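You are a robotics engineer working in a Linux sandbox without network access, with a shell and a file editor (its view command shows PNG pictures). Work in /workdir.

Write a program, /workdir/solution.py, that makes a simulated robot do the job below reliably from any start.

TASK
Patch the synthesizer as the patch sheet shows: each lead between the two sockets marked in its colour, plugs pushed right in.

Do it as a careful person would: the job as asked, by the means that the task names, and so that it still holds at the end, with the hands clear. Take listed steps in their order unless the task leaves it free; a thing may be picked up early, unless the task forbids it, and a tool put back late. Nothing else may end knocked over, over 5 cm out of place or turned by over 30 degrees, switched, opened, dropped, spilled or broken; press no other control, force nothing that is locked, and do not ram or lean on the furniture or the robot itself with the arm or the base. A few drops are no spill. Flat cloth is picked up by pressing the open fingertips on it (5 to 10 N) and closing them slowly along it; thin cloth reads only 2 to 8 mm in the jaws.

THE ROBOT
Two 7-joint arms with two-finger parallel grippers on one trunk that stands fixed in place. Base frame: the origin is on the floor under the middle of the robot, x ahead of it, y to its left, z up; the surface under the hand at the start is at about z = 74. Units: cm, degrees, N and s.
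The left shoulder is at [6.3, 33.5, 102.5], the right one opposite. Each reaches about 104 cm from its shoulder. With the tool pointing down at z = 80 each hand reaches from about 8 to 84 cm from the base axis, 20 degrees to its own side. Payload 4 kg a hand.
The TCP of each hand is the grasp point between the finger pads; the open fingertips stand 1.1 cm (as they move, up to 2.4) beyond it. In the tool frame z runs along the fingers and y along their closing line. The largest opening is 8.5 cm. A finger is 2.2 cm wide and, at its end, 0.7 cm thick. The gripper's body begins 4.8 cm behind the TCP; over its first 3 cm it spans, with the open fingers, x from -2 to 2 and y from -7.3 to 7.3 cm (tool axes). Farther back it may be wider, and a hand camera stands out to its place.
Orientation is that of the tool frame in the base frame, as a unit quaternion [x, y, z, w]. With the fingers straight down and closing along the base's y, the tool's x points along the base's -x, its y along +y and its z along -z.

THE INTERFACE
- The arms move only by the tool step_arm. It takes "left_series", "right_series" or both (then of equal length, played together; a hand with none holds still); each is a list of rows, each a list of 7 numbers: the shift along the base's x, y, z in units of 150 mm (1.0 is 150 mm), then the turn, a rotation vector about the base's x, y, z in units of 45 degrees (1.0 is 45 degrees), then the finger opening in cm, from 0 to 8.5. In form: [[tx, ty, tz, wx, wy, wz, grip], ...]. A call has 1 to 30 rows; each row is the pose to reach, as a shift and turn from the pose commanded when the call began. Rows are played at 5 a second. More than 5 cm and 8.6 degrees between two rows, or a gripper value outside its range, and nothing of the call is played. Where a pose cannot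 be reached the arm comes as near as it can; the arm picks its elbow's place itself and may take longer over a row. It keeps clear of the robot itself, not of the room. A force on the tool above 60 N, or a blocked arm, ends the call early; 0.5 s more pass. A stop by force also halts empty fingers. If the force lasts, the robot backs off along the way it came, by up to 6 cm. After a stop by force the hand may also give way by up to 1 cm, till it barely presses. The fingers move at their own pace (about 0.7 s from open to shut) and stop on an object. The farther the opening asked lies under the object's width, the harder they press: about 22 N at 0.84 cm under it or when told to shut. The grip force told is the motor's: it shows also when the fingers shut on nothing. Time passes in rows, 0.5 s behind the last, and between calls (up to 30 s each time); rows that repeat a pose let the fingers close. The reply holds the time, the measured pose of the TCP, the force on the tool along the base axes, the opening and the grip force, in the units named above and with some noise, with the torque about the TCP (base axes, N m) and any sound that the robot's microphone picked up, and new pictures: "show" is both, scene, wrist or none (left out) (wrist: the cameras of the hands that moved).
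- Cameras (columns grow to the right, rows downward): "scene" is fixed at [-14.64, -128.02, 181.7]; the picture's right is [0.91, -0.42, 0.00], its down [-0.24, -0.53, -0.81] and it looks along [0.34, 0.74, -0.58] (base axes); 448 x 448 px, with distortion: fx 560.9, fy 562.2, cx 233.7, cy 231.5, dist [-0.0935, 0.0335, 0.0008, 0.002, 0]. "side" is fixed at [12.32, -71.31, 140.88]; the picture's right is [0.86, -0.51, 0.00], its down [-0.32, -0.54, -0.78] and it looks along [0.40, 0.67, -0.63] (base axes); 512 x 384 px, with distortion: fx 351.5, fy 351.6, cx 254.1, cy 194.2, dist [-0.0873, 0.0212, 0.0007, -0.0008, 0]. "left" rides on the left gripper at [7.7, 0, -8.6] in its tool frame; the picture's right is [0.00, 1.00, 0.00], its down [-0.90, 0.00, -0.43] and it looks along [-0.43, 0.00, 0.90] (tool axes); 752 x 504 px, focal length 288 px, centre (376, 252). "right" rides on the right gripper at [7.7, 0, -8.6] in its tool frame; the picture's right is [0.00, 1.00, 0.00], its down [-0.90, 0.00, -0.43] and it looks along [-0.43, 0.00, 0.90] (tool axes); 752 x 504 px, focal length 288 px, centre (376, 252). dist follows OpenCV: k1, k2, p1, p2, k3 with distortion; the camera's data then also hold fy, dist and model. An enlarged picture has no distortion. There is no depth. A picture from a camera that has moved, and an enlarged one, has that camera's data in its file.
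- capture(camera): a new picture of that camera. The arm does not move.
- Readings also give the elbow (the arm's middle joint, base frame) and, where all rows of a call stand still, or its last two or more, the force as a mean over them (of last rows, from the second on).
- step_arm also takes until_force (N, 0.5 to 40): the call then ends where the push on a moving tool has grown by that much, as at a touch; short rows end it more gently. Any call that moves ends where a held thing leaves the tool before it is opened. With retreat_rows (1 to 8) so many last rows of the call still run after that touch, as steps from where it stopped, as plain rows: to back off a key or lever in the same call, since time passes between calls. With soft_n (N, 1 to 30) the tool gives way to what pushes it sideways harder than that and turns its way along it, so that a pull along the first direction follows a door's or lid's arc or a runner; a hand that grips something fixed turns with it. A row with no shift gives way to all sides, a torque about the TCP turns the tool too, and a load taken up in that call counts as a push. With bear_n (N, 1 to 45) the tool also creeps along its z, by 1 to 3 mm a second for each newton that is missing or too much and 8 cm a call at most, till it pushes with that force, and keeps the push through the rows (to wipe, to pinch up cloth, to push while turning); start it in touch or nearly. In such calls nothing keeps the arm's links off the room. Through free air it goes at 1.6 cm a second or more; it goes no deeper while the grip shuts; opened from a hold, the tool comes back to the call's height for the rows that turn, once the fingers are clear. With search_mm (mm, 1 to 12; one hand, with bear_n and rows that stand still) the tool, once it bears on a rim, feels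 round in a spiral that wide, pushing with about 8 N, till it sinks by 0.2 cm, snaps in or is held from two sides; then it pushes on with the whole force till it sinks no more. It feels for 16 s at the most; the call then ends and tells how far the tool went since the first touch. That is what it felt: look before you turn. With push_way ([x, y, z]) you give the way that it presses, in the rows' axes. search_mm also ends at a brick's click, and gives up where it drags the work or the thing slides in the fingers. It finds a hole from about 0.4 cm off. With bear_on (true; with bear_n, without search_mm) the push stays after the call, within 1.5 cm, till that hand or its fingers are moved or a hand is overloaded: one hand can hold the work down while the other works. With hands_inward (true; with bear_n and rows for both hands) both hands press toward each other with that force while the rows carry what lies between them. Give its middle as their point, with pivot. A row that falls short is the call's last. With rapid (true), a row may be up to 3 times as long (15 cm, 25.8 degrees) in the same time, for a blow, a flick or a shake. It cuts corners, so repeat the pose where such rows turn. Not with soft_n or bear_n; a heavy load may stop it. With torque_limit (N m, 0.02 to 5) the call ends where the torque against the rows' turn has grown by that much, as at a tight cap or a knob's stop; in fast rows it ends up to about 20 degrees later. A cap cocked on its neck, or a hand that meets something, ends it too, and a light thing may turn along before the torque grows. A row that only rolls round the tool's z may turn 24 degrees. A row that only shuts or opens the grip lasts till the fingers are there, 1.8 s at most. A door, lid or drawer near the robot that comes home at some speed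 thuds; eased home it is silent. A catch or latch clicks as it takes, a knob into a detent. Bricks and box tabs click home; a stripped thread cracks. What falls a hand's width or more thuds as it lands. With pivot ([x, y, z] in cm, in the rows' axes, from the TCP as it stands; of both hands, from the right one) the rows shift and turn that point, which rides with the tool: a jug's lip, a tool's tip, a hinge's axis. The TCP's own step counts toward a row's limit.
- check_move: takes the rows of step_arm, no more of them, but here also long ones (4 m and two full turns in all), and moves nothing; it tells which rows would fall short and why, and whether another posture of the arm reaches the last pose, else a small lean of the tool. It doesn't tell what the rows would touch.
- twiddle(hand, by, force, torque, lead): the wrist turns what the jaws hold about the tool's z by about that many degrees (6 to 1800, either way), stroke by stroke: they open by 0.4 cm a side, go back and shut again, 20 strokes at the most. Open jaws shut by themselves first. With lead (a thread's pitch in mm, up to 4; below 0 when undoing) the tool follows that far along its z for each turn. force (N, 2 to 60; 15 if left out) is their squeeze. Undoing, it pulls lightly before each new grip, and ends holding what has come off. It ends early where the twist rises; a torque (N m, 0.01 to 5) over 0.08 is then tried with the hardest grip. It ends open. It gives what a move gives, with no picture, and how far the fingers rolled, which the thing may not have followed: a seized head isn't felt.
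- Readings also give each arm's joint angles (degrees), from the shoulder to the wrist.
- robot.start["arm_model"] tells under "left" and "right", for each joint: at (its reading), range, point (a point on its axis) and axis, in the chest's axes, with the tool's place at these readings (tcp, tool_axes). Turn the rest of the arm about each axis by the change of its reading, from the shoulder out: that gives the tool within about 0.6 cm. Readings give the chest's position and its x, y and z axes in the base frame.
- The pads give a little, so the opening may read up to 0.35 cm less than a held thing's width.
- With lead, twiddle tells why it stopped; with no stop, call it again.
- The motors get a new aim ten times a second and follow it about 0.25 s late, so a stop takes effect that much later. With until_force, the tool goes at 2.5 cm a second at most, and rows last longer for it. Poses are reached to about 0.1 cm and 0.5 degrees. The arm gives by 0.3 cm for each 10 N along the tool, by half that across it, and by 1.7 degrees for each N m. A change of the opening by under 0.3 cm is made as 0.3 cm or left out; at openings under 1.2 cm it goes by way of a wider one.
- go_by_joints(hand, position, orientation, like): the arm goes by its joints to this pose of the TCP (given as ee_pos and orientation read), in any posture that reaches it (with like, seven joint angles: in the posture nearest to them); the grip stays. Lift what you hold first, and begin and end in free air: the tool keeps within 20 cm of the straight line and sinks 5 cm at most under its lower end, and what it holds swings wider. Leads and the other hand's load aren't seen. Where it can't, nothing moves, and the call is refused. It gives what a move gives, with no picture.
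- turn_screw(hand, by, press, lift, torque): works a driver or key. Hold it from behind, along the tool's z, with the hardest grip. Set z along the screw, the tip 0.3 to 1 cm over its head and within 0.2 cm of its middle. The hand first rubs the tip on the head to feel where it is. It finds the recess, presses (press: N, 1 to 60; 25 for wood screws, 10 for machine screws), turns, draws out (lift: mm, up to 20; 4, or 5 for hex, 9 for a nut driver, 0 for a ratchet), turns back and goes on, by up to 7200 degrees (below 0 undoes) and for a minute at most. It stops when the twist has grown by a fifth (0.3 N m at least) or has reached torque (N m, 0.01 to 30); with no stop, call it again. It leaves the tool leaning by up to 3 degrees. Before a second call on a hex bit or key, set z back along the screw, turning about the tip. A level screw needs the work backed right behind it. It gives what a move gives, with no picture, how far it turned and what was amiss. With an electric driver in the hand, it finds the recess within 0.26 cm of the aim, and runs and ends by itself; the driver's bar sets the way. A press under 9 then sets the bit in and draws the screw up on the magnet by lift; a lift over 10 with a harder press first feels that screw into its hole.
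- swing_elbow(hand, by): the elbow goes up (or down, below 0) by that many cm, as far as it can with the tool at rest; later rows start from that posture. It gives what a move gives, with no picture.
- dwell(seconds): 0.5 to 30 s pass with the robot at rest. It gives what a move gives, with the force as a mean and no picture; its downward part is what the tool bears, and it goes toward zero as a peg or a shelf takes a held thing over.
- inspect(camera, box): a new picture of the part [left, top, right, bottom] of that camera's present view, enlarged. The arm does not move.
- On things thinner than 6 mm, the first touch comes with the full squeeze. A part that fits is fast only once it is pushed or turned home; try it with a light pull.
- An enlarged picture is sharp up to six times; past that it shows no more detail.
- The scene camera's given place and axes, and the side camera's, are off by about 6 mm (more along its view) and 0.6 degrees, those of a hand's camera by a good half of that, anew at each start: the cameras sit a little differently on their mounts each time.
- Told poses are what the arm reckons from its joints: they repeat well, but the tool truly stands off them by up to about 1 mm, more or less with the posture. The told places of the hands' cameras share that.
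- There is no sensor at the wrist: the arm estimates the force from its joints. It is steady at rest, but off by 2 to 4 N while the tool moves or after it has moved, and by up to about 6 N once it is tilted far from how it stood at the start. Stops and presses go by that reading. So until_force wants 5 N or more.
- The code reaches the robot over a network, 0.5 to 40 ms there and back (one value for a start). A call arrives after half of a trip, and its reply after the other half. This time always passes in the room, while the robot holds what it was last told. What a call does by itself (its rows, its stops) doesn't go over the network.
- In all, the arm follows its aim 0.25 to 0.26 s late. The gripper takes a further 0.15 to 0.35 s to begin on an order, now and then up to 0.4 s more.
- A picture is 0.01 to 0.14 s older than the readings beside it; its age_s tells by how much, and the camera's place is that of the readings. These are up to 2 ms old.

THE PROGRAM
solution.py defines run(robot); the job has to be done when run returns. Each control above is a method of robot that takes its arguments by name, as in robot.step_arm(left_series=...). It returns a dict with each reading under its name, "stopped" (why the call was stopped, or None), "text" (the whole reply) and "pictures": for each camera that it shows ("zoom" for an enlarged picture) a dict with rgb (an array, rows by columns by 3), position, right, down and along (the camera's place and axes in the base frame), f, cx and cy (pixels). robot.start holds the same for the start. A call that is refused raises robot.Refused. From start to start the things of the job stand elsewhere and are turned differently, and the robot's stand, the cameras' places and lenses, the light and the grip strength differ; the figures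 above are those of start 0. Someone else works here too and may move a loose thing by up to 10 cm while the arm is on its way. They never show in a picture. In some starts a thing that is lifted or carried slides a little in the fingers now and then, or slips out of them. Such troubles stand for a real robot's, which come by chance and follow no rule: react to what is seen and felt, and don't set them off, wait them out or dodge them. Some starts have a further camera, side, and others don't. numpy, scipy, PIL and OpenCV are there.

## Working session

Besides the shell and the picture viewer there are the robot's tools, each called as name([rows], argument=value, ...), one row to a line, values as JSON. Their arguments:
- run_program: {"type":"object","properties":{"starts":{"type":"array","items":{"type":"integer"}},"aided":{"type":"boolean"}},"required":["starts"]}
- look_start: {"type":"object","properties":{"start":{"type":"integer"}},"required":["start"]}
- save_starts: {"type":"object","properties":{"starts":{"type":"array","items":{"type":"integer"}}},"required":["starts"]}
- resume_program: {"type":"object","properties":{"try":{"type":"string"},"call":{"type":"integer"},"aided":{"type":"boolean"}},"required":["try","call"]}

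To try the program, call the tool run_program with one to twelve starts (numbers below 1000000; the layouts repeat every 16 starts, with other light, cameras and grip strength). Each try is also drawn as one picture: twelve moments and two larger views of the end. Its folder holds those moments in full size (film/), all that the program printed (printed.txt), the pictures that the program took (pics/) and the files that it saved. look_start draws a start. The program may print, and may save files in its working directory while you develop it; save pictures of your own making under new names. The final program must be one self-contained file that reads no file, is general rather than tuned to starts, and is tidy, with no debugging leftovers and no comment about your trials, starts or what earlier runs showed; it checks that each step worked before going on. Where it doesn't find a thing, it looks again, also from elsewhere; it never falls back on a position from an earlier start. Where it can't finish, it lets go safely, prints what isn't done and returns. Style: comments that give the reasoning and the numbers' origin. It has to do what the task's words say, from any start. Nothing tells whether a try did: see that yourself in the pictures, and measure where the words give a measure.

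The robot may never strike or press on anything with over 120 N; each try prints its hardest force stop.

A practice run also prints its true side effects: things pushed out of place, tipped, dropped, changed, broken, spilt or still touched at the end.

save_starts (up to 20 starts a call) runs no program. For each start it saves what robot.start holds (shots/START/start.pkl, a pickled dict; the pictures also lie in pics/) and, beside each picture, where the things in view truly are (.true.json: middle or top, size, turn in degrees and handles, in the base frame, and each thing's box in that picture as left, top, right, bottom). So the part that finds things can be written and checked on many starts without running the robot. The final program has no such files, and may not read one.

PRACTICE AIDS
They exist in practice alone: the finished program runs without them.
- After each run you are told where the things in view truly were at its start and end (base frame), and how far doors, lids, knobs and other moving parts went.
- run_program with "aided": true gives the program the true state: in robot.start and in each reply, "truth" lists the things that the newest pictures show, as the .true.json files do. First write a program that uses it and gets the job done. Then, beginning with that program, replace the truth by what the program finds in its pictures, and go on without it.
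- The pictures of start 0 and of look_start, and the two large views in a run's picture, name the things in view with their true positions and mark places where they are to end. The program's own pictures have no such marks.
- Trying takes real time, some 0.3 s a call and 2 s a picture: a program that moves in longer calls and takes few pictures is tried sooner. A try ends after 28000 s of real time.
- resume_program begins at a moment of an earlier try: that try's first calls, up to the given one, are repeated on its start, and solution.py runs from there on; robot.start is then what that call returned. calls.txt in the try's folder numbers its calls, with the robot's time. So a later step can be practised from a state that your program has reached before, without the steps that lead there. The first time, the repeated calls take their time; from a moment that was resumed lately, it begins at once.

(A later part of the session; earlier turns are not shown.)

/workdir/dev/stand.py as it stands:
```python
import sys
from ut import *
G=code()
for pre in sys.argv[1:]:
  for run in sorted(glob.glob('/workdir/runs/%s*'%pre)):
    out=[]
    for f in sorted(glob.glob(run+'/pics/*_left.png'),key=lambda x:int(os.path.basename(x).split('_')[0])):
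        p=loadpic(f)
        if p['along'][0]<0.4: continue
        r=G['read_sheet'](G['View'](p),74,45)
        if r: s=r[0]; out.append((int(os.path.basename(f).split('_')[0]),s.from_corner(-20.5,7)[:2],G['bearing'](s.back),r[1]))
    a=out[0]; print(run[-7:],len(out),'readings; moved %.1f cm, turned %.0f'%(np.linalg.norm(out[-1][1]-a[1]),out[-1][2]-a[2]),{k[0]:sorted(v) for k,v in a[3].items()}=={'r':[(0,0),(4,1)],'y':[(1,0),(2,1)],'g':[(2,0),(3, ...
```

run_program(starts=[1611,3211,4811,6411,1607,3207,1609,1608,3212,1613,1614,1601])

```text
start 1611: the program ran to its end; ended at 1377 s after 569 calls; force stops 0; side effects: none; picture: runs/056_start1611/film.png
truly, at the start (base frame, cm): red patch lead middle [60.8, -34.8, 74.3]; red plug middle [49.5, -35.7, 74.7], turned -97.0 degrees; red plug middle [50.0, -31.8, 74.7], turned 83.0 degrees; yellow patch lead middle [58.7, -15.0, 74.3]; yellow plug middle [47.6, -17.0, 74.7], turned -90.0 degrees; yellow plug middle [47.6, -13.0, 74.7], turned 90.0 degrees; green patch lead middle [71.1, -10.5, 74.5]; green plug middle [60.0, -10.4, 74.7], turned -96.0 degrees; green plug middle [60.4, -6.5, 74.7], turned 84.0 degrees; blue patch lead middle [63.7, -41.6, 74.4]; blue plug middle [52.6, -43.4, 74.7], turned -90.0 degrees; blue plug middle [52.6, -39.4, 74.7], turned 90.0 degrees; purple patch lead middle [60.5, -22.9, 74.3]; purple plug middle [49.3, -24.2, 74.7], turned -94.0 degrees; purple plug middle [49.5, -20.2, 74.7], turned 87.0 degrees; synthesizer amp knob middle [58.2, 3.7, 80.0], turned to 135.0 degrees (shut 0.0, open 270.0)
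truly, at the end (base frame, cm): red patch lead middle [51.4, 19.5, 88.1]; red plug middle [52.7, 9.0, 79.9], turned -42.0 degrees; red plug middle [47.8, 30.3, 79.9], turned -169.0 degrees; yellow patch lead middle [45.8, 22.0, 83.1]; yellow plug middle [47.7, 25.0, 79.9], turned 179.0 degrees; yellow plug middle [52.8, 19.6, 79.9], turned -11.0 degrees; green patch lead middle [46.9, 13.3, 82.7]; green plug middle [47.6, 19.7, 79.9], turned 158.0 degrees; green plug middle [52.8, 14.3, 79.9], turned -34.0 degrees; blue patch lead middle [46.1, 9.0, 83.0]; blue plug middle [47.6, 14.4, 79.9], turned -177.0 degrees; blue plug middle [52.6, 3.7, 79.9], turned -30.0 degrees; purple patch lead middle [43.7, 7.8, 82.4]; purple plug middle [47.5, 9.1, 79.9], turned -178.0 degrees; purple plug middle [47.4, 3.8, 79.9], turned -61.0 degrees; synthesizer envelope knob middle [58.3, 9.0, 80.0], turned to 135.0 degrees (shut 0.0, open 270.0)
truly, parts that move: synthesizer amp knob turns from 0 (shut) to 270 (open) degrees: 135 at the start, 135 to 135 on the way, 135 at the end; synthesizer tone knob turns from 0 (shut) to 270 (open) degrees: 135 at the start, 135 to 135 on the way, 135 at the end; synthesizer filter knob turns from 0 (shut) to 270 (open) degrees: 135 at the start, 135 to 135 on the way, 135 at the end; synthesizer envelope knob turns from 0 (shut) to 270 (open) degrees: 135 at the start, 135 to 135 on the way, 135 at the end; synthesizer clock knob turns from 0 (shut) to 270 (open) degrees: 135 at the start, 135 to 135 on the way, 135 at the end; synthesizer wobble knob turns from 0 (shut) to 270 (open) degrees: 135 at the start, 135 to 135 on the way, 135 at the end
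Setback: survey: the pictures of the panel disagree.
Done: 5 leads are patched as the sheet shows.

start 3211: the program ran to its end; ended at 1341 s after 558 calls; force stops 0; side effects: none; picture: runs/056_start3211/film.png
truly, at the start (base frame, cm): red patch lead middle [60.8, -34.9, 74.3]; red plug middle [49.5, -35.7, 74.7], turned -97.0 degrees; red plug middle [50.0, -31.8, 74.7], turned 83.0 degrees; yellow patch lead middle [58.7, -15.0, 74.3]; yellow plug middle [47.6, -17.0, 74.7], turned -90.0 degrees; yellow plug middle [47.6, -13.0, 74.7], turned 90.0 degrees; green patch lead middle [71.1, -10.5, 74.5]; green plug middle [59.9, -10.4, 74.7], turned -96.0 degrees; green plug middle [60.4, -6.5, 74.7], turned 84.0 degrees; blue patch lead middle [63.7, -41.6, 74.4]; blue plug middle [52.6, -43.4, 74.7], turned -90.0 degrees; blue plug middle [52.6, -39.4, 74.7], turned 90.0 degrees; purple patch lead middle [60.5, -22.9, 74.3]; purple plug middle [49.3, -24.2, 74.7], turned -94.0 degrees; purple plug middle [49.5, -20.3, 74.7], turned 87.0 degrees; synthesizer amp knob middle [58.2, 3.6, 80.0], turned to 135.0 degrees (shut 0.0, open 270.0)
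truly, at the end (base frame, cm): red patch lead middle [52.4, 20.0, 87.3]; red plug middle [52.7, 9.0, 79.9], turned -40.0 degrees; red plug middle [47.8, 30.3, 79.9], turned -171.0 degrees; yellow patch lead middle [54.3, 24.6, 85.5]; yellow plug middle [52.9, 19.6, 79.9], turned -21.0 degrees; yellow plug middle [47.7, 25.0, 79.9], turned -163.0 degrees; green patch lead middle [54.9, 16.8, 86.1]; green plug middle [47.7, 19.7, 79.9], turned 149.0 degrees; green plug middle [52.8, 14.3, 79.9], turned 110.0 degrees; blue patch lead middle [52.5, 9.7, 88.5]; blue plug middle [52.6, 3.7, 79.9], turned -38.0 degrees; blue plug middle [47.6, 14.4, 79.9], turned -168.0 degrees; purple patch lead middle [50.4, 4.7, 89.2]; purple plug middle [47.4, 3.8, 79.9], turned -59.0 degrees; purple plug middle [47.5, 9.1, 79.9], turned -169.0 degrees; synthesizer amp knob middle [58.2, 3.6, 80.0], turned to 135.0 degrees (shut 0.0, open 270.0)
truly, parts that move: synthesizer amp knob turns from 0 (shut) to 270 (open) degrees: 135 at the start, 135 to 135 on the way, 135 at the end; synthesizer tone knob turns from 0 (shut) to 270 (open) degrees: 135 at the start, 135 to 135 on the way, 135 at the end; synthesizer filter knob turns from 0 (shut) to 270 (open) degrees: 135 at the start, 135 to 135 on the way, 135 at the end; synthesizer envelope knob turns from 0 (shut) to 270 (open) degrees: 135 at the start, 135 to 135 on the way, 135 at the end; synthesizer clock knob turns from 0 (shut) to 270 (open) degrees: 135 at the start, 135 to 135 on the way, 135 at the end; synthesizer wobble knob turns from 0 (shut) to 270 (open) degrees: 135 at the start, 135 to 135 on the way, 135 at the end
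Setback: green catch: the free plug was not seen hanging.
Setback: green catch: the fingers missed the pin.
Done: 5 leads are patched as the sheet shows.

start 4811: the program ran to its end; ended at 1420 s after 595 calls; force stops 0; side effects: none; picture: runs/056_start4811/film.png
truly, at the start (base frame, cm): red patch lead middle [60.8, -34.9, 74.3]; red plug middle [49.5, -35.7, 74.7], turned -97.0 degrees; red plug middle [50.0, -31.8, 74.7], turned 83.0 degrees; yellow patch lead middle [58.7, -15.0, 74.3]; yellow plug middle [47.6, -17.0, 74.7], turned -90.0 degrees; yellow plug middle [47.6, -13.0, 74.7], turned 90.0 degrees; green patch lead middle [71.1, -10.5, 74.5]; green plug middle [59.9, -10.4, 74.7], turned -96.0 degrees; green plug middle [60.4, -6.5, 74.7], turned 84.0 degrees; blue patch lead middle [63.7, -41.6, 74.4]; blue plug middle [52.6, -43.4, 74.7], turned -90.0 degrees; blue plug middle [52.6, -39.4, 74.7], turned 90.0 degrees; purple patch lead middle [60.5, -22.9, 74.3]; purple plug middle [49.3, -24.2, 74.7], turned -94.0 degrees; purple plug middle [49.5, -20.3, 74.7], turned 87.0 degrees; synthesizer envelope knob middle [58.3, 8.9, 80.0], turned to 135.0 degrees (shut 0.0, open 270.0)
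truly, at the end (base frame, cm): red patch lead middle [48.0, 19.9, 85.5]; red plug middle [47.8, 30.3, 79.9], turned 178.0 degrees; red plug middle [52.7, 9.0, 79.9], turned -43.0 degrees; yellow patch lead middle [54.1, 24.1, 87.3]; yellow plug middle [52.9, 19.6, 79.9], turned -11.0 degrees; yellow plug middle [47.7, 25.0, 79.9], turned -159.0 degrees; green patch lead middle [45.8, 14.1, 83.7]; green plug middle [47.7, 19.7, 79.9], turned 134.0 degrees; green plug middle [52.8, 14.3, 79.9], turned 88.0 degrees; blue patch lead middle [46.1, 9.1, 83.1]; blue plug middle [47.6, 14.4, 79.9], turned 178.0 degrees; blue plug middle [52.6, 3.7, 79.9], turned -35.0 degrees; purple patch lead middle [43.5, 8.0, 82.6]; purple plug middle [47.5, 9.1, 79.9], turned 179.0 degrees; purple plug middle [47.4, 3.8, 79.9], turned -56.0 degrees; synthesizer tone knob middle [58.5, 19.5, 80.0], turned to 135.0 degrees (shut 0.0, open 270.0)
truly, parts that move: synthesizer envelope knob turns from 0 (shut) to 270 (open) degrees: 135 at the start, 135 to 135 on the way, 135 at the end; synthesizer tone knob turns from 0 (shut) to 270 (open) degrees: 135 at the start, 135 to 135 on the way, 135 at the end; synthesizer filter knob turns from 0 (shut) to 270 (open) degrees: 135 at the start, 135 to 135 on the way, 135 at the end; synthesizer clock knob turns from 0 (shut) to 270 (open) degrees: 135 at the start, 135 to 135 on the way, 135 at the end; synthesizer amp knob turns from 0 (shut) to 270 (open) degrees: 135 at the start, 135 to 135 on the way, 135 at the end; synthesizer wobble knob turns from 0 (shut) to 270 (open) degrees: 135 at the start, 135 to 135 on the way, 135 at the end
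Setback: green catch: the free plug was not seen hanging.
Setback: green plug_first: the pin did not find the socket.
Done: 5 leads are patched as the sheet shows.

start 6411: the program ran to its end; ended at 1316 s after 549 calls; force stops 0; side effects: none; picture: runs/056_start6411/film.png
truly, at the start (base frame, cm): red patch lead middle [60.8, -34.8, 74.3]; red plug middle [49.5, -35.7, 74.7], turned -97.0 degrees; red plug middle [50.0, -31.8, 74.7], turned 83.0 degrees; yellow patch lead middle [58.7, -15.0, 74.3]; yellow plug middle [47.6, -17.0, 74.7], turned -90.0 degrees; yellow plug middle [47.6, -13.0, 74.7], turned 90.0 degrees; green patch lead middle [71.1, -10.5, 74.5]; green plug middle [60.0, -10.4, 74.7], turned -96.0 degrees; green plug middle [60.4, -6.5, 74.7], turned 84.0 degrees; blue patch lead middle [63.7, -41.6, 74.4]; blue plug middle [52.6, -43.4, 74.7], turned -90.0 degrees; blue plug middle [52.6, -39.4, 74.7], turned 90.0 degrees; purple patch lead middle [60.5, -22.9, 74.3]; purple plug middle [49.3, -24.2, 74.7], turned -94.0 degrees; purple plug middle [49.5, -20.2, 74.7], turned 87.0 degrees; synthesizer envelope knob middle [58.3, 9.0, 80.0], turned to 135.0 degrees (shut 0.0, open 270.0)
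truly, at the end (base frame, cm): red patch lead middle [48.2, 19.7, 83.1]; red plug middle [47.8, 30.3, 79.9], turned -176.0 degrees; red plug middle [52.7, 9.0, 79.9], turned -39.0 degrees; yellow patch lead middle [53.9, 24.9, 85.0]; yellow plug middle [52.9, 19.6, 79.9], turned -12.0 degrees; yellow plug middle [47.7, 25.0, 79.9], turned -178.0 degrees; green patch lead middle [55.2, 16.6, 85.6]; green plug middle [47.7, 19.7, 79.9], turned 156.0 degrees; green plug middle [52.8, 14.3, 79.9], turned 113.0 degrees; blue patch lead middle [54.1, 10.6, 86.0]; blue plug middle [52.6, 3.7, 79.9], turned -35.0 degrees; blue plug middle [47.6, 14.4, 79.9], turned -176.0 degrees; purple patch lead middle [43.7, 7.7, 82.4]; purple plug middle [47.5, 9.1, 79.9], turned -173.0 degrees; purple plug middle [47.4, 3.8, 79.9], turned -59.0 degrees; synthesizer amp knob middle [58.2, 3.7, 80.0], turned to 135.0 degrees (shut 0.0, open 270.0)
truly, parts that move: synthesizer envelope knob turns from 0 (shut) to 270 (open) degrees: 135 at the start, 135 to 135 on the way, 135 at the end; synthesizer tone knob turns from 0 (shut) to 270 (open) degrees: 135 at the start, 135 to 135 on the way, 135 at the end; synthesizer filter knob turns from 0 (shut) to 270 (open) degrees: 135 at the start, 135 to 135 on the way, 135 at the end; synthesizer clock knob turns from 0 (shut) to 270 (open) degrees: 135 at the start, 135 to 135 on the way, 135 at the end; synthesizer amp knob turns from 0 (shut) to 270 (open) degrees: 135 at the start, 135 to 135 on the way, 135 at the end; synthesizer wobble knob turns from 0 (shut) to 270 (open) degrees: 135 at the start, 135 to 135 on the way, 135 at the end
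Setback: green catch: the free plug was not seen hanging.
Done: 5 leads are patched as the sheet shows.

start 1607: the program ran to its end; ended at 1282 s after 539 calls; force stops 0; side effects: none; picture: runs/056_start1607/film.png
truly, at the start (base frame, cm): red patch lead middle [48.8, -18.4, 74.3]; red plug middle [37.7, -20.5, 74.7], turned -90.0 degrees; red plug middle [37.7, -16.5, 74.7], turned 91.0 degrees; yellow patch lead middle [43.7, 0.0, 74.3]; yellow plug middle [32.6, -2.0, 74.7], turned -90.0 degrees; yellow plug middle [32.6, 2.0, 74.7], turned 90.0 degrees; green patch lead middle [53.9, 12.3, 74.4]; green plug middle [43.2, 8.1, 74.7], turned -79.0 degrees; green plug middle [42.5, 12.0, 74.7], turned 101.0 degrees; blue patch lead middle [49.2, -25.7, 74.3]; blue plug middle [38.1, -27.5, 74.7], turned -91.0 degrees; blue plug middle [38.1, -23.6, 74.7], turned 89.0 degrees; purple patch lead middle [45.2, -7.4, 74.3]; purple plug middle [34.1, -9.5, 74.7], turned -90.0 degrees; purple plug middle [34.1, -5.5, 74.7], turned 91.0 degrees; synthesizer envelope knob middle [46.2, 26.4, 80.0], turned to 135.0 degrees (shut 0.0, open 270.0)
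truly, at the end (base frame, cm): red patch lead middle [37.5, 38.6, 85.4]; red plug middle [39.6, 49.2, 79.9], turned -171.0 degrees; red plug middle [40.7, 27.4, 79.9], turned -57.0 degrees; yellow patch lead middle [36.2, 40.8, 83.0]; yellow plug middle [38.6, 44.0, 79.9], turned -171.0 degrees; yellow plug middle [42.7, 37.8, 79.9], turned -27.0 degrees; green patch lead middle [35.6, 33.4, 82.4]; green plug middle [37.6, 38.8, 79.9], turned -157.0 degrees; green plug middle [41.7, 32.6, 79.9], turned 31.0 degrees; blue patch lead middle [41.8, 28.2, 87.8]; blue plug middle [39.8, 22.2, 79.9], turned -42.0 degrees; blue plug middle [36.6, 33.6, 79.9], turned -169.0 degrees; purple patch lead middle [37.8, 23.6, 89.2]; purple plug middle [34.7, 23.2, 79.9], turned -72.0 degrees; purple plug middle [35.7, 28.4, 79.9], turned -167.0 degrees; synthesizer envelope knob middle [46.2, 26.4, 80.0], turned to 135.0 degrees (shut 0.0, open 270.0)
truly, parts that move: synthesizer envelope knob turns from 0 (shut) to 270 (open) degrees: 135 at the start, 135 to 135 on the way, 135 at the end; synthesizer amp knob turns from 0 (shut) to 270 (open) degrees: 135 at the start, 135 to 135 on the way, 135 at the end; synthesizer filter knob turns from 0 (shut) to 270 (open) degrees: 135 at the start, 135 to 135 on the way, 135 at the end; synthesizer tone knob turns from 0 (shut) to 270 (open) degrees: 135 at the start, 135 to 135 on the way, 135 at the end; synthesizer clock knob turns from 0 (shut) to 270 (open) degrees: 135 at the start, 135 to 135 on the way, 135 at the end; synthesizer wobble knob turns from 0 (shut) to 270 (open) degrees: 135 at the start, 135 to 135 on the way, 135 at the end
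Done: 5 leads are patched as the sheet shows.

start 3207: the program ran to its end; ended at 1301 s after 541 calls; force stops 0; side effects: none; picture: runs/056_start3207/film.png
truly, at the start (base frame, cm): red patch lead middle [48.8, -18.4, 74.3]; red plug middle [37.7, -20.5, 74.7], turned -90.0 degrees; red plug middle [37.7, -16.5, 74.7], turned 91.0 degrees; yellow patch lead middle [43.7, 0.0, 74.3]; yellow plug middle [32.6, -2.0, 74.7], turned -90.0 degrees; yellow plug middle [32.6, 2.0, 74.7], turned 90.0 degrees; green patch lead middle [53.9, 12.3, 74.4]; green plug middle [43.2, 8.1, 74.7], turned -79.0 degrees; green plug middle [42.5, 12.0, 74.7], turned 101.0 degrees; blue patch lead middle [49.2, -25.7, 74.3]; blue plug middle [38.1, -27.5, 74.7], turned -91.0 degrees; blue plug middle [38.1, -23.6, 74.7], turned 89.0 degrees; purple patch lead middle [45.2, -7.4, 74.3]; purple plug middle [34.1, -9.5, 74.7], turned -90.0 degrees; purple plug middle [34.1, -5.5, 74.7], turned 91.0 degrees; synthesizer amp knob middle [45.3, 21.1, 80.0], turned to 135.0 degrees (shut 0.0, open 270.0)
truly, at the end (base frame, cm): red patch lead middle [41.2, 37.8, 88.3]; red plug middle [40.7, 27.4, 79.9], turned -48.0 degrees; red plug middle [39.6, 49.2, 79.9], turned -156.0 degrees; yellow patch lead middle [45.0, 42.2, 86.9]; yellow plug middle [42.7, 37.8, 79.9], turned -28.0 degrees; yellow plug middle [38.6, 44.0, 79.9], turned -166.0 degrees; green patch lead middle [35.8, 32.8, 82.7]; green plug middle [37.6, 38.8, 79.9], turned -162.0 degrees; green plug middle [41.7, 32.6, 79.9], turned 58.0 degrees; blue patch lead middle [34.3, 28.1, 83.0]; blue plug middle [36.6, 33.6, 79.9], turned -168.0 degrees; blue plug middle [39.8, 22.2,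 79.9], turned -47.0 degrees; purple patch lead middle [31.6, 27.4, 82.3]; purple plug middle [35.6, 28.4, 79.9], turned -173.0 degrees; purple plug middle [34.6, 23.2, 79.9], turned -65.0 degrees; synthesizer envelope knob middle [46.2, 26.4, 80.0], turned to 135.0 degrees (shut 0.0, open 270.0)
truly, parts that move: synthesizer amp knob turns from 0 (shut) to 270 (open) degrees: 135 at the start, 135 to 135 on the way, 135 at the end; synthesizer filter knob turns from 0 (shut) to 270 (open) degrees: 135 at the start, 135 to 135 on the way, 135 at the end; synthesizer envelope knob turns from 0 (shut) to 270 (open) degrees: 135 at the start, 135 to 135 on the way, 135 at the end; synthesizer tone knob turns from 0 (shut) to 270 (open) degrees: 135 at the start, 135 to 135 on the way, 135 at the end; synthesizer clock knob turns from 0 (shut) to 270 (open) degrees: 135 at the start, 135 to 135 on the way, 135 at the end; synthesizer wobble knob turns from 0 (shut) to 270 (open) degrees: 135 at the start, 135 to 135 on the way, 135 at the end
Done: 5 leads are patched as the sheet shows.

start 1609: the program ran to its end; ended at 1193 s after 504 calls; force stops 0; side effects: none; picture: runs/056_start1609/film.png
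truly, at the start (base frame, cm): red patch lead middle [50.5, -33.8, 74.3]; red plug middle [39.4, -35.7, 74.7], turned -91.0 degrees; red plug middle [39.4, -31.7, 74.7], turned 90.0 degrees; yellow patch lead middle [48.7, -14.9, 74.3]; yellow plug middle [37.6, -17.0, 74.7], turned -90.0 degrees; yellow plug middle [37.6, -13.0, 74.7], turned 90.0 degrees; green patch lead middle [60.7, -4.7, 74.3]; green plug middle [49.9, -7.9, 74.7], turned -83.0 degrees; green plug middle [49.4, -4.0, 74.7], turned 98.0 degrees; blue patch lead middle [53.7, -41.4, 74.3]; blue plug middle [42.6, -43.4, 74.7], turned -90.0 degrees; blue plug middle [42.6, -39.4, 74.7], turned 90.0 degrees; purple patch lead middle [48.7, -21.8, 74.3]; purple plug middle [37.6, -23.8, 74.7], turned -90.0 degrees; purple plug middle [37.6, -19.8, 74.7], turned 90.0 degrees; synthesizer amp knob middle [52.4, 8.9, 80.0], turned to 135.0 degrees (shut 0.0, open 270.0)
truly, at the end (base frame, cm): red patch lead middle [37.2, 20.8, 85.2]; red plug middle [34.1, 31.0, 79.9], turned -174.0 degrees; red plug middle [45.4, 12.3, 79.9], turned -26.0 degrees; yellow patch lead middle [34.5, 23.0, 83.2]; yellow plug middle [35.7, 25.9, 79.9], turned -173.0 degrees; yellow plug middle [42.2, 22.4, 79.9], turned 4.0 degrees; green patch lead middle [36.0, 18.7, 82.9]; green plug middle [37.3, 20.9, 79.9], turned -179.0 degrees; green plug middle [43.8, 17.4, 79.9], turned -1.0 degrees; blue patch lead middle [39.5, 10.0, 83.8]; blue plug middle [38.9, 15.8, 79.9], turned -177.0 degrees; blue plug middle [47.0, 7.3, 79.9], turned -13.0 degrees; purple patch lead middle [44.8, 8.0, 88.7]; purple plug middle [42.1, 5.7, 79.9], turned -42.0 degrees; purple plug middle [40.5, 10.7, 79.9], turned -171.0 degrees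; synthesizer amp knob middle [52.4, 8.9, 80.0], turned to 135.0 degrees (shut 0.0, open 270.0)
truly, parts that move: synthesizer amp knob turns from 0 (shut) to 270 (open) degrees: 135 at the start, 135 to 135 on the way, 135 at the end; synthesizer tone knob turns from 0 (shut) to 270 (open) degrees: 135 at the start, 135 to 135 on the way, 135 at the end; synthesizer filter knob turns from 0 (shut) to 270 (open) degrees: 135 at the start, 135 to 135 on the way, 135 at the end; synthesizer envelope knob turns from 0 (shut) to 270 (open) degrees: 135 at the start, 135 to 135 on the way, 135 at the end; synthesizer clock knob turns from 0 (shut) to 270 (open) degrees: 135 at the start, 135 to 135 on the way, 135 at the end; synthesizer wobble knob turns from 0 (shut) to 270 (open) degrees: 135 at the start, 135 to 135 on the way, 135 at the end
Done: 5 leads are patched as the sheet shows.

start 1608: the program ran to its end; ended at 1107 s after 473 calls; force stops 0; side effects: none; picture: runs/056_start1608/film.png
truly, at the start (base frame, cm): red patch lead middle [54.0, -32.2, 74.3]; red plug middle [43.0, -29.8, 74.7], turned -117.0 degrees; red plug middle [44.5, -26.1, 74.7], turned 68.0 degrees; yellow patch lead middle [43.7, -10.0, 74.3]; yellow plug middle [32.6, -12.0, 74.7], turned -90.0 degrees; yellow plug middle [32.6, -8.0, 74.7], turned 90.0 degrees; green patch lead middle [40.5, 4.2, 74.3]; green plug middle [31.8, -3.1, 74.7], turned -58.0 degrees; green plug middle [29.8, 0.2, 74.7], turned 122.0 degrees; blue patch lead middle [40.4, -32.3, 74.3]; blue plug middle [31.2, -38.8, 74.7], turned -65.0 degrees; blue plug middle [29.5, -35.2, 74.7], turned 116.0 degrees; purple patch lead middle [44.4, -17.8, 74.3]; purple plug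 middle [33.2, -19.4, 74.7], turned -93.0 degrees; purple plug middle [33.4, -15.4, 74.7], turned 88.0 degrees; synthesizer amp knob middle [48.5, 12.8, 80.1], turned to 135.0 degrees (shut 0.0, open 270.0)
truly, at the end (base frame, cm): red patch lead middle [37.7, 26.3, 87.7]; red plug middle [41.7, 16.4, 79.9], turned -38.0 degrees; red plug middle [31.0, 35.4, 79.9], turned -166.0 degrees; yellow patch lead middle [38.7, 31.4, 86.2]; yellow plug middle [38.9, 26.6, 79.9], turned 3.0 degrees; yellow plug middle [32.4, 30.3, 79.9], turned -174.0 degrees; green patch lead middle [37.5, 26.4, 88.5]; green plug middle [40.3, 21.5, 79.9], turned -67.0 degrees; green plug middle [33.9, 25.2, 79.9], turned -130.0 degrees; blue patch lead middle [35.6, 14.5, 83.7]; blue plug middle [35.3, 20.1, 79.9], turned 177.0 degrees; blue plug middle [43.1, 11.3, 79.9], turned -10.0 degrees; purple patch lead middle [41.0, 12.1, 88.7]; purple plug middle [38.1, 9.9, 79.9], turned -44.0 degrees; purple plug middle [36.7, 15.0, 79.9], turned -169.0 degrees; synthesizer wobble knob middle [42.8, 33.2, 80.0], turned to 135.0 degrees (shut 0.0, open 270.0)
truly, parts that move: synthesizer amp knob turns from 0 (shut) to 270 (open) degrees: 135 at the start, 135 to 135 on the way, 135 at the end; synthesizer filter knob turns from 0 (shut) to 270 (open) degrees: 135 at the start, 135 to 135 on the way, 135 at the end; synthesizer envelope knob turns from 0 (shut) to 270 (open) degrees: 135 at the start, 135 to 135 on the way, 135 at the end; synthesizer tone knob turns from 0 (shut) to 270 (open) degrees: 135 at the start, 135 to 135 on the way, 135 at the end; synthesizer clock knob turns from 0 (shut) to 270 (open) degrees: 135 at the start, 135 to 135 on the way, 135 at the end; synthesizer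 wobble knob turns from 0 (shut) to 270 (open) degrees: 135 at the start, 135 to 135 on the way, 135 at the end
Setback: green hand_over_first: the lead is caught on something.
Done: 5 leads are patched as the sheet shows.

start 3212: the program ran to its end; ended at 1276 s after 549 calls; force stops 0; side effects: none; picture: runs/056_start3212/film.png
truly, at the start (base frame, cm): red patch lead middle [43.3, -32.6, 74.3]; red plug middle [33.5, -38.3, 74.7], turned -70.0 degrees; red plug middle [32.2, -34.5, 74.7], turned 110.0 degrees; yellow patch lead middle [48.7, -15.0, 74.4]; yellow plug middle [37.6, -17.0, 74.7], turned -90.0 degrees; yellow plug middle [37.6, -13.0, 74.7], turned 90.0 degrees; green patch lead middle [49.2, -10.3, 74.4]; green plug middle [38.1, -7.8, 74.7], turned -113.0 degrees; green plug middle [39.6, -4.2, 74.7], turned -114.0 degrees; blue patch lead middle [58.8, -40.2, 74.3]; blue plug middle [47.7, -42.2, 74.7], turned -90.0 degrees; blue plug middle [47.7, -38.2, 74.7], turned 90.0 degrees; purple patch lead middle [53.0, -21.3, 74.4]; purple plug middle [42.1, -24.2, 74.7], turned -85.0 degrees; purple plug middle [41.8, -20.2, 74.7], turned 95.0 degrees; synthesizer amp knob middle [46.0, 3.9, 80.0], turned to 135.0 degrees (shut 0.0, open 270.0)
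truly, at the end (base frame, cm): red patch lead middle [40.8, 20.0, 87.3]; red plug middle [40.6, 9.4, 79.9], turned -50.0 degrees; red plug middle [36.1, 30.7, 79.9], turned -166.0 degrees; yellow patch lead middle [33.9, 22.1, 83.0]; yellow plug middle [36.0, 25.5, 79.9], turned -173.0 degrees; yellow plug middle [41.0, 20.0, 79.9], turned -8.0 degrees; green patch lead middle [34.9, 20.0, 85.9]; green plug middle [35.8, 20.2, 79.9], turned -19.0 degrees; green plug middle [40.8, 14.7, 79.9], turned 118.0 degrees; blue patch lead middle [40.1, 10.7, 87.8]; blue plug middle [40.4, 4.1, 79.9], turned -32.0 degrees; blue plug middle [35.6, 14.9, 79.9], turned -167.0 degrees; purple patch lead middle [31.6, 8.3, 82.4]; purple plug middle [35.4, 9.6, 79.9], turned -175.0 degrees; purple plug middle [35.2, 4.3, 79.9], turned -63.0 degrees; synthesizer clock knob middle [46.9, 30.4, 80.0], turned to 135.0 degrees (shut 0.0, open 270.0)
truly, parts that move: synthesizer amp knob turns from 0 (shut) to 270 (open) degrees: 135 at the start, 135 to 135 on the way, 135 at the end; synthesizer tone knob turns from 0 (shut) to 270 (open) degrees: 135 at the start, 135 to 135 on the way, 135 at the end; synthesizer filter knob turns from 0 (shut) to 270 (open) degrees: 135 at the start, 135 to 135 on the way, 135 at the end; synthesizer envelope knob turns from 0 (shut) to 270 (open) degrees: 135 at the start, 135 to 135 on the way, 135 at the end; synthesizer clock knob turns from 0 (shut) to 270 (open) degrees: 135 at the start, 135 to 135 on the way, 135 at the end; synthesizer wobble knob turns from 0 (shut) to 270 (open) degrees: 135 at the start, 135 to 135 on the way, 135 at the end
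Setback: green hand_over_first: a move was stopped: stopped in row 11 (right hand): the held thing left the tool; the commanded pose is now the measured one.
Setback: green pick: the fingers came down on something.
Setback: green pick: the fingers came down on something.
Setback: green pick: the fingers came down on something.
Done: 5 leads are patched as the sheet shows.

start 1613: the program ran to its end; ended at 1091 s after 470 calls; force stops 0; side effects: none; picture: runs/056_start1613/film.png
truly, at the start (base frame, cm): red patch lead middle [48.7, -27.8, 74.3]; red plug middle [37.8, -30.8, 74.7], turned -86.0 degrees; red plug middle [37.5, -26.8, 74.7], turned 95.0 degrees; yellow patch lead middle [43.7, -9.9, 74.3]; yellow plug middle [32.6, -12.0, 74.7], turned -90.0 degrees; yellow plug middle [32.6, -8.0, 74.7], turned 90.0 degrees; green patch lead middle [53.3, -0.8, 74.3]; green plug middle [42.8, -4.9, 74.7], turned -79.0 degrees; green plug middle [42.0, -1.0, 74.7], turned 101.0 degrees; blue patch lead middle [49.7, -35.8, 74.3]; blue plug middle [38.7, -38.1, 74.7], turned -89.0 degrees; blue plug middle [38.6, -34.2, 74.7], turned 92.0 degrees; purple patch lead middle [43.7, -16.8, 74.3]; purple plug middle [32.6, -18.8, 74.7], turned -90.0 degrees; purple plug middle [32.6, -14.8, 74.7], turned 90.0 degrees; synthesizer amp knob middle [47.3, 10.1, 80.0], turned to 135.0 degrees (shut 0.0, open 270.0)
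truly, at the end (base frame, cm): red patch lead middle [36.2, 25.6, 84.9]; red plug middle [36.4, 36.5, 79.9], turned -176.0 degrees; red plug middle [41.7, 15.3, 79.9], turned -41.0 degrees; yellow patch lead middle [42.7, 31.0, 85.1]; yellow plug middle [41.6, 25.9, 79.9], turned -12.0 degrees; yellow plug middle [36.4, 31.2, 79.9], turned -173.0 degrees; green patch lead middle [34.5, 23.1, 82.8]; green plug middle [36.4, 25.9, 79.9], turned -178.0 degrees; green plug middle [41.6, 20.6, 79.9], turned -9.0 degrees; blue patch lead middle [43.1, 17.0, 86.1]; blue plug middle [41.7, 10.0, 79.9], turned -28.0 degrees; blue plug middle [36.4, 20.6, 79.9], turned -174.0 degrees; purple patch lead middle [32.7, 14.0, 82.5]; purple plug middle [36.5, 15.3, 79.9], turned -178.0 degrees; purple plug middle [36.5, 10.0, 79.9], turned -54.0 degrees; synthesizer clock knob middle [47.2, 36.6, 80.0], turned to 135.0 degrees (shut 0.0, open 270.0)
truly, parts that move: synthesizer amp knob turns from 0 (shut) to 270 (open) degrees: 135 at the start, 135 to 135 on the way, 135 at the end; synthesizer filter knob turns from 0 (shut) to 270 (open) degrees: 135 at the start, 135 to 135 on the way, 135 at the end; synthesizer tone knob turns from 0 (shut) to 270 (open) degrees: 135 at the start, 135 to 135 on the way, 135 at the end; synthesizer envelope knob turns from 0 (shut) to 270 (open) degrees: 135 at the start, 135 to 135 on the way, 135 at the end; synthesizer clock knob turns from 0 (shut) to 270 (open) degrees: 135 at the start, 135 to 135 on the way, 135 at the end; synthesizer wobble knob turns from 0 (shut) to 270 (open) degrees: 135 at the start, 135 to 135 on the way, 135 at the end
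Done: 5 leads are patched as the sheet shows.

start 1614: the program ran to its end; ended at 1069 s after 461 calls; force stops 0; side effects: none; picture: runs/056_start1614/film.png
truly, at the start (base frame, cm): red patch lead middle [41.6, -25.8, 74.3]; red plug middle [33.2, -33.3, 74.7], turned -59.0 degrees; red plug middle [31.1, -29.9, 74.7], turned 122.0 degrees; yellow patch lead middle [48.7, -9.9, 74.3]; yellow plug middle [37.6, -12.0, 74.7], turned -90.0 degrees; yellow plug middle [37.6, -8.0, 74.7], turned 90.0 degrees; green patch lead middle [52.0, 1.2, 74.3]; green plug middle [41.3, -2.5, 74.7], turned -82.0 degrees; green plug middle [40.7, 1.4, 74.7], turned 99.0 degrees; blue patch lead middle [55.3, -35.0, 74.3]; blue plug middle [44.5, -38.2, 74.7], turned -84.0 degrees; blue plug middle [44.0, -34.3, 74.7], turned 97.0 degrees; purple patch lead middle [48.7, -16.8, 74.3]; purple plug middle [37.6, -18.8, 74.7], turned -90.0 degrees; purple plug middle [37.6, -14.8, 74.7], turned 90.0 degrees; synthesizer amp knob middle [46.5, 12.6, 80.0], turned to 135.0 degrees (shut 0.0, open 270.0)
truly, at the end (base frame, cm): red patch lead middle [39.9, 30.3, 83.3]; red plug middle [41.7, 40.8, 79.9], turned -176.0 degrees; red plug middle [42.2, 19.0, 79.9], turned -54.0 degrees; yellow patch lead middle [47.0, 33.7, 86.7]; yellow plug middle [44.5, 29.3, 79.9], turned -27.0 degrees; yellow plug middle [40.5, 35.6, 79.9], turned -168.0 degrees; green patch lead middle [45.9, 28.3, 86.0]; green plug middle [43.3, 24.2, 79.9], turned -23.0 degrees; green plug middle [39.4, 30.5, 79.9], turned -175.0 degrees; blue patch lead middle [44.1, 20.2, 86.3]; blue plug middle [41.1, 13.8, 79.9], turned -41.0 degrees; blue plug middle [38.3, 25.3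, 79.9], turned -174.0 degrees; purple patch lead middle [39.3, 15.1, 88.9]; purple plug middle [36.0, 14.9, 79.9], turned -71.0 degrees; purple plug middle [37.1, 20.1, 79.9], turned -170.0 degrees; synthesizer wobble knob middle [51.1, 33.3, 80.0], turned to 135.0 degrees (shut 0.0, open 270.0)
truly, parts that move: synthesizer amp knob turns from 0 (shut) to 270 (open) degrees: 135 at the start, 135 to 135 on the way, 135 at the end; synthesizer filter knob turns from 0 (shut) to 270 (open) degrees: 135 at the start, 135 to 135 on the way, 135 at the end; synthesizer envelope knob turns from 0 (shut) to 270 (open) degrees: 135 at the start, 135 to 135 on the way, 135 at the end; synthesizer tone knob turns from 0 (shut) to 270 (open) degrees: 135 at the start, 135 to 135 on the way, 135 at the end; synthesizer clock knob turns from 0 (shut) to 270 (open) degrees: 135 at the start, 135 to 135 on the way, 135 at the end; synthesizer wobble knob turns from 0 (shut) to 270 (open) degrees: 135 at the start, 135 to 135 on the way, 135 at the end
Done: 5 leads are patched as the sheet shows.

start 1601: the program ran to its end; ended at 1125 s after 482 calls; force stops 0; side effects: none; picture: runs/056_start1601/film.png
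truly, at the start (base frame, cm): red patch lead middle [50.2, -30.3, 74.3]; red plug middle [38.8, -30.1, 74.7], turned -104.0 degrees; red plug middle [39.8, -26.2, 74.7], turned 77.0 degrees; yellow patch lead middle [43.7, -9.9, 74.3]; yellow plug middle [32.6, -12.0, 74.7], turned -90.0 degrees; yellow plug middle [32.6, -8.0, 74.7], turned 90.0 degrees; green patch lead middle [49.3, 4.4, 74.3]; green plug middle [39.2, -0.6, 74.7], turned -74.0 degrees; green plug middle [38.1, 3.3, 74.7], turned 106.0 degrees; blue patch lead middle [49.1, -36.9, 74.3]; blue plug middle [37.9, -38.0, 74.7], turned -92.0 degrees; blue plug middle [38.1, -34.0, 74.7], turned 88.0 degrees; purple patch lead middle [43.7, -16.8, 74.3]; purple plug middle [32.6, -18.8, 74.7], turned -90.0 degrees; purple plug middle [32.6, -14.8, 74.7], turned 90.0 degrees; synthesizer amp knob middle [46.8, 12.1, 80.0], turned to 135.0 degrees (shut 0.0, open 270.0)
truly, at the end (base frame, cm): red patch lead middle [39.7, 28.0, 87.3]; red plug middle [40.9, 16.9, 79.9], turned -36.0 degrees; red plug middle [34.2, 37.7, 79.9], turned -159.0 degrees; yellow patch lead middle [41.1, 32.5, 85.5]; yellow plug middle [40.1, 27.5, 79.9], turned -14.0 degrees; yellow plug middle [34.6, 32.4, 79.9], turned -168.0 degrees; green patch lead middle [33.1, 24.0, 83.1]; green plug middle [34.9, 27.1, 79.9], turned -173.0 degrees; green plug middle [40.5, 22.2, 79.9], turned -5.0 degrees; blue patch lead middle [40.5, 17.2, 88.3]; blue plug middle [41.3, 11.6, 79.9], turned -45.0 degrees; blue plug middle [35.3, 21.9, 79.9], turned -163.0 degrees; purple patch lead middle [38.8, 12.2, 89.1]; purple plug middle [36.1, 11.3, 79.9], turned -56.0 degrees; purple plug middle [35.7, 16.6, 79.9], turned -168.0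 degrees; synthesizer envelope knob middle [46.5, 17.3, 80.0], turned to 135.0 degrees (shut 0.0, open 270.0)
truly, parts that move: synthesizer amp knob turns from 0 (shut) to 270 (open) degrees: 135 at the start, 135 to 135 on the way, 135 at the end; synthesizer filter knob turns from 0 (shut) to 270 (open) degrees: 135 at the start, 135 to 135 on the way, 135 at the end; synthesizer tone knob turns from 0 (shut) to 270 (open) degrees: 135 at the start, 135 to 135 on the way, 135 at the end; synthesizer envelope knob turns from 0 (shut) to 270 (open) degrees: 135 at the start, 135 to 135 on the way, 135 at the end; synthesizer clock knob turns from 0 (shut) to 270 (open) degrees: 135 at the start, 135 to 135 on the way, 135 at the end; synthesizer wobble knob turns from 0 (shut) to 270 (open) degrees: 135 at the start, 135 to 135 on the way, 135 at the end
Done: 5 leads are patched as the sheet shows.
```

```bash
cd /workdir; ls; cmp solution.py dev/final_d.py && echo same; cd dev; ls | head -100; python3 stand.py 056
```

```text
__pycache__
dev
pics
runs
shots
solution.py
start0
tmp
same
bak046
bak049
build.sh
chk.py
e1.py
e10.py
e11.py
e12.py
e13.py
e2.py
e3.py
e4.py
e5.py
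e6.py
e7.py
e8.py
e9.py
final.py
final_a.py
final_b.py
final_c.py
final_d.py
fronts.pkl
grid.py
hang.py
hooks.py
lib0.py
lq.py
m72.py
mk.py
old2_p6.py
old3_p5.py
old3_p6.py
old4_p4.py
old4_p6.py
old_p2.py
old_p6.py
ov.py
p0_head.py
p1_geom.py
p2_panel.py
p3_plug.py
p4_sheet.py
p5_hand.py
p6_task.py
p6_task_a.py
p6_task_c.py
seat.py
sm.sh
stand.py
stand2.py
t2.py
t3.py
t4.py
t5.py
t6.py
t7.py
t8.py
t9.py
t_aim.py
t_col.py
t_f.py
t_g.py
t_h.py
t_i.py
t_j.py
t_k.py
t_l.py
t_loc.py
t_m.py
t_panel.py
t_plug.py
t_prof.py
t_ring.py
t_s.py
t_track.py
ta.py
tl.py
ut.py
x0.py
x1.py
x2.py
x3.py
x4.py
x5.py
x6.py
xfault.py
xfault2.py
xs.sh
xs2.sh
xslip.py
zz.py
art1601 2 readings; moved 0.0 cm, turned 0 True
art1607 4 readings; moved 1.1 cm, turned 7 True
art1608 1 readings; moved 0.0 cm, turned 0 True
art1609 3 readings; moved 0.1 cm, turned 0 True
art1611 5 readings; moved 2.3 cm, turned 8 True
art1613 2 readings; moved 0.1 cm, turned -0 True
art1614 1 readings; moved 0.0 cm, turned 0 True
art3207 4 readings; moved 1.4 cm, turned 8 True
art3211 4 readings; moved 1.1 cm, turned 5 True
art3212 1 readings; moved 0.0 cm, turned 0 True
art4811 4 readings; moved 1.1 cm, turned 4 True
art6411 4 readings; moved 1.0 cm, turned 5 True
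```

```bash
cd /workdir; ls runs | tail -15; cat dev/grid.py; echo ----; cat dev/stand.py; ls runs/056_start3212; cat runs/056_start3212/printed.txt
```

```text
055_start700007
055_start800009
055_start900008
056_start1601
056_start1607
056_start1608
056_start1609
056_start1611
056_start1613
056_start1614
056_start3207
056_start3211
056_start3212
056_start4811
056_start6411
import numpy as np,itertools,sys
WANT={'r':[(0,0),(4,1)],'y':[(1,0),(2,1)],'g':[(2,0),(3,1)],'b':[(3,0),(5,1)],'p':[(4,0),(5,0)]}
def check(name,txt):
    v=np.array(txt.split(),float).reshape(5,2,2); best=9e9
    G=np.array([[(r*5.2,-c*5.3) for c,r in WANT[k]] for k in 'rygbp']).reshape(10,2)
    for fl in itertools.product((0,1),repeat=5):
        P=np.array([p[::-1] if f else p for p,f in zip(v,fl)]).reshape(10,2)
        a,b=G-G.mean(0),P-P.mean(0); t=np.arctan2((a[:,0]*b[:,1]-a[:,1]*b[:,0]).sum(),(a*b).sum())
        R=np.array([[np.cos(t),-np.sin(t)],[np.sin(t),np.cos(t)]]); e=np.linalg.norm(a@R.T-b,axis=1).max()
        if abs(t)<1.2: best=min(best,e)
    print(name,'worst plug off its socket: %.2f cm'%best)
for l in sys.stdin:
    if l.strip(): n,t=l.split(':'); check(n,t)
----
import sys
from ut import *
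G=code()
for pre in sys.argv[1:]:
  for run in sorted(glob.glob('/workdir/runs/%s*'%pre)):
    out=[]
    for f in sorted(glob.glob(run+'/pics/*_left.png'),key=lambda x:int(os.path.basename(x).split('_')[0])):
        p=loadpic(f)
        if p['along'][0]<0.4: continue
        r=G['read_sheet'](G['View'](p),74,45)
        if r: s=r[0]; out.append((int(os.path.basename(f).split('_')[0]),s.from_corner(-20.5,7)[:2],G['bearing'](s.back),r[1]))
    a=out[0]; print(run[-7:],len(out),'readings; moved %.1f cm, turned %.0f'%(np.linalg.norm(out[-1][1]-a[1]),out[-1][2]-a[2]),{k[0]:sorted(v) for k,v in a[3].items()}=={'r':[(0,0),(4,1)],'y':[(1,0),(2,1)],'g':[(2,0),(3,1)],'b':[(3,0),(5,1)],'p':[(4,0),(5,0)]})
calls.txt
film
film.png
pics
printed.txt
solution.py
Setback: green hand_over_first: a move was stopped: stopped in row 11 (right hand): the held thing left the tool; the commanded pose is now the measured one.
Setback: green pick: the fingers came down on something.
Setback: green pick: the fingers came down on something.
Setback: green pick: the fingers came down on something.
Done: 5 leads are patched as the sheet shows.
```

View /workdir/runs/056_start3212/film.png

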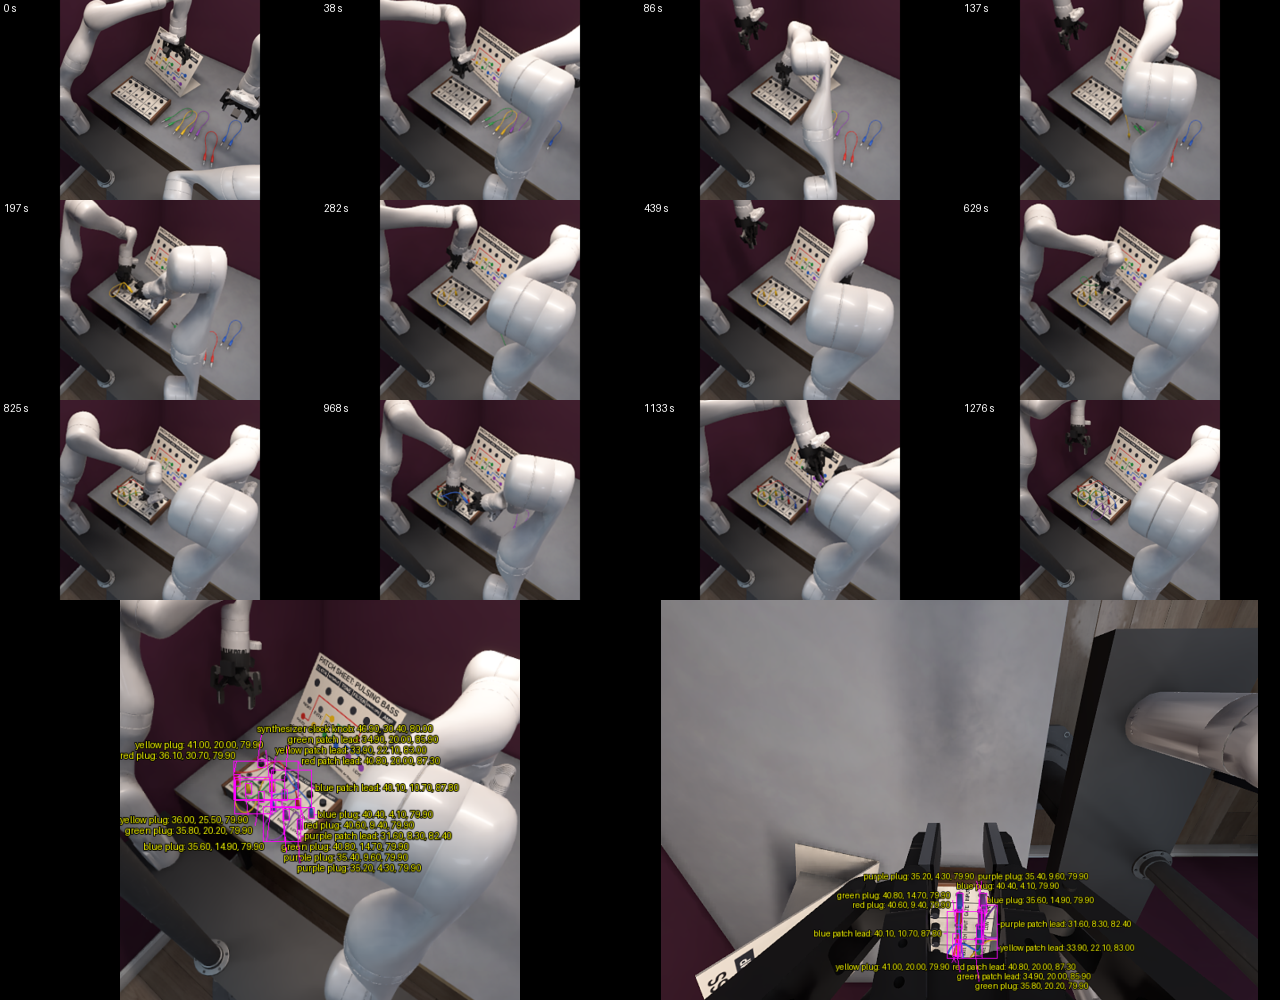

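```bash
cd /workdir/dev; echo "3212: 36.1 30.7 40.6 9.4  36.0 25.5 41.0 20.0  35.8 20.2 40.8 14.7  35.6 14.9 40.4 4.1  35.4 9.6 35.2 4.3" | python3 grid.py; cd ../runs/056_start3212; grep -n -i "left the tool" calls.txt | cut -c1-400; wc -l calls.txt; head -5 calls.txt | cut -c1-300; ls pics | grep png | head -80 | tr '\n' ' '
```

```text
3212 worst plug off its socket: 0.09 cm
549 calls.txt
1 2.6 s step_arm
2 4.8 s swing_elbow
3 8.1 s step_arm
4 11.2 s step_arm
5 13.6 s swing_elbow
000_left.png 000_right.png 000_scene.png 000_side.png 018_left.png 021_left.png 038_left.png 040_left.png 043_left.png 045_left.png 050_right.png 053_right.png 055_right.png 058_right.png 063_zoom.png 065_zoom.png 081_zoom.png 083_zoom.png 099_zoom.png 101_zoom.png 109_left.png 110_zoom.png 113_zoom.png 128_zoom.png 130_zoom.png 141_left.png 142_zoom.png 145_zoom.png 159_right.png 162_zoom.png 164_zoom.png 178_right.png 182_zoom.png 184_zoom.png 194_right.png 197_zoom.png 199_zoom.png 209_right.png 212_zoom.png 214_zoom.png 224_right.png 241_right.png 244_zoom.png 246_zoom.png 256_zoom.png 258_zoom.png 271_zoom.png 273_zoom.png 279_left.png 280_zoom.png 284_zoom.png 285_left.png 299_zoom.png 301_zoom.png 310_left.png 311_zoom.png 315_zoom.png 329_right.png 333_zoom.png 335_zoom.png 344_zoom.png 346_zoom.png 357_zoom.png 359_zoom.png 366_left.png 367_zoom.png 370_zoom.png 383_zoom.png 385_zoom.png 394_left.png 395_zoom.png 397_zoom.png 410_right.png 414_zoom.png 416_zoom.png 426_zoom.png 428_zoom.png 440_zoom.png 443_zoom.png 450_left.png 
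```

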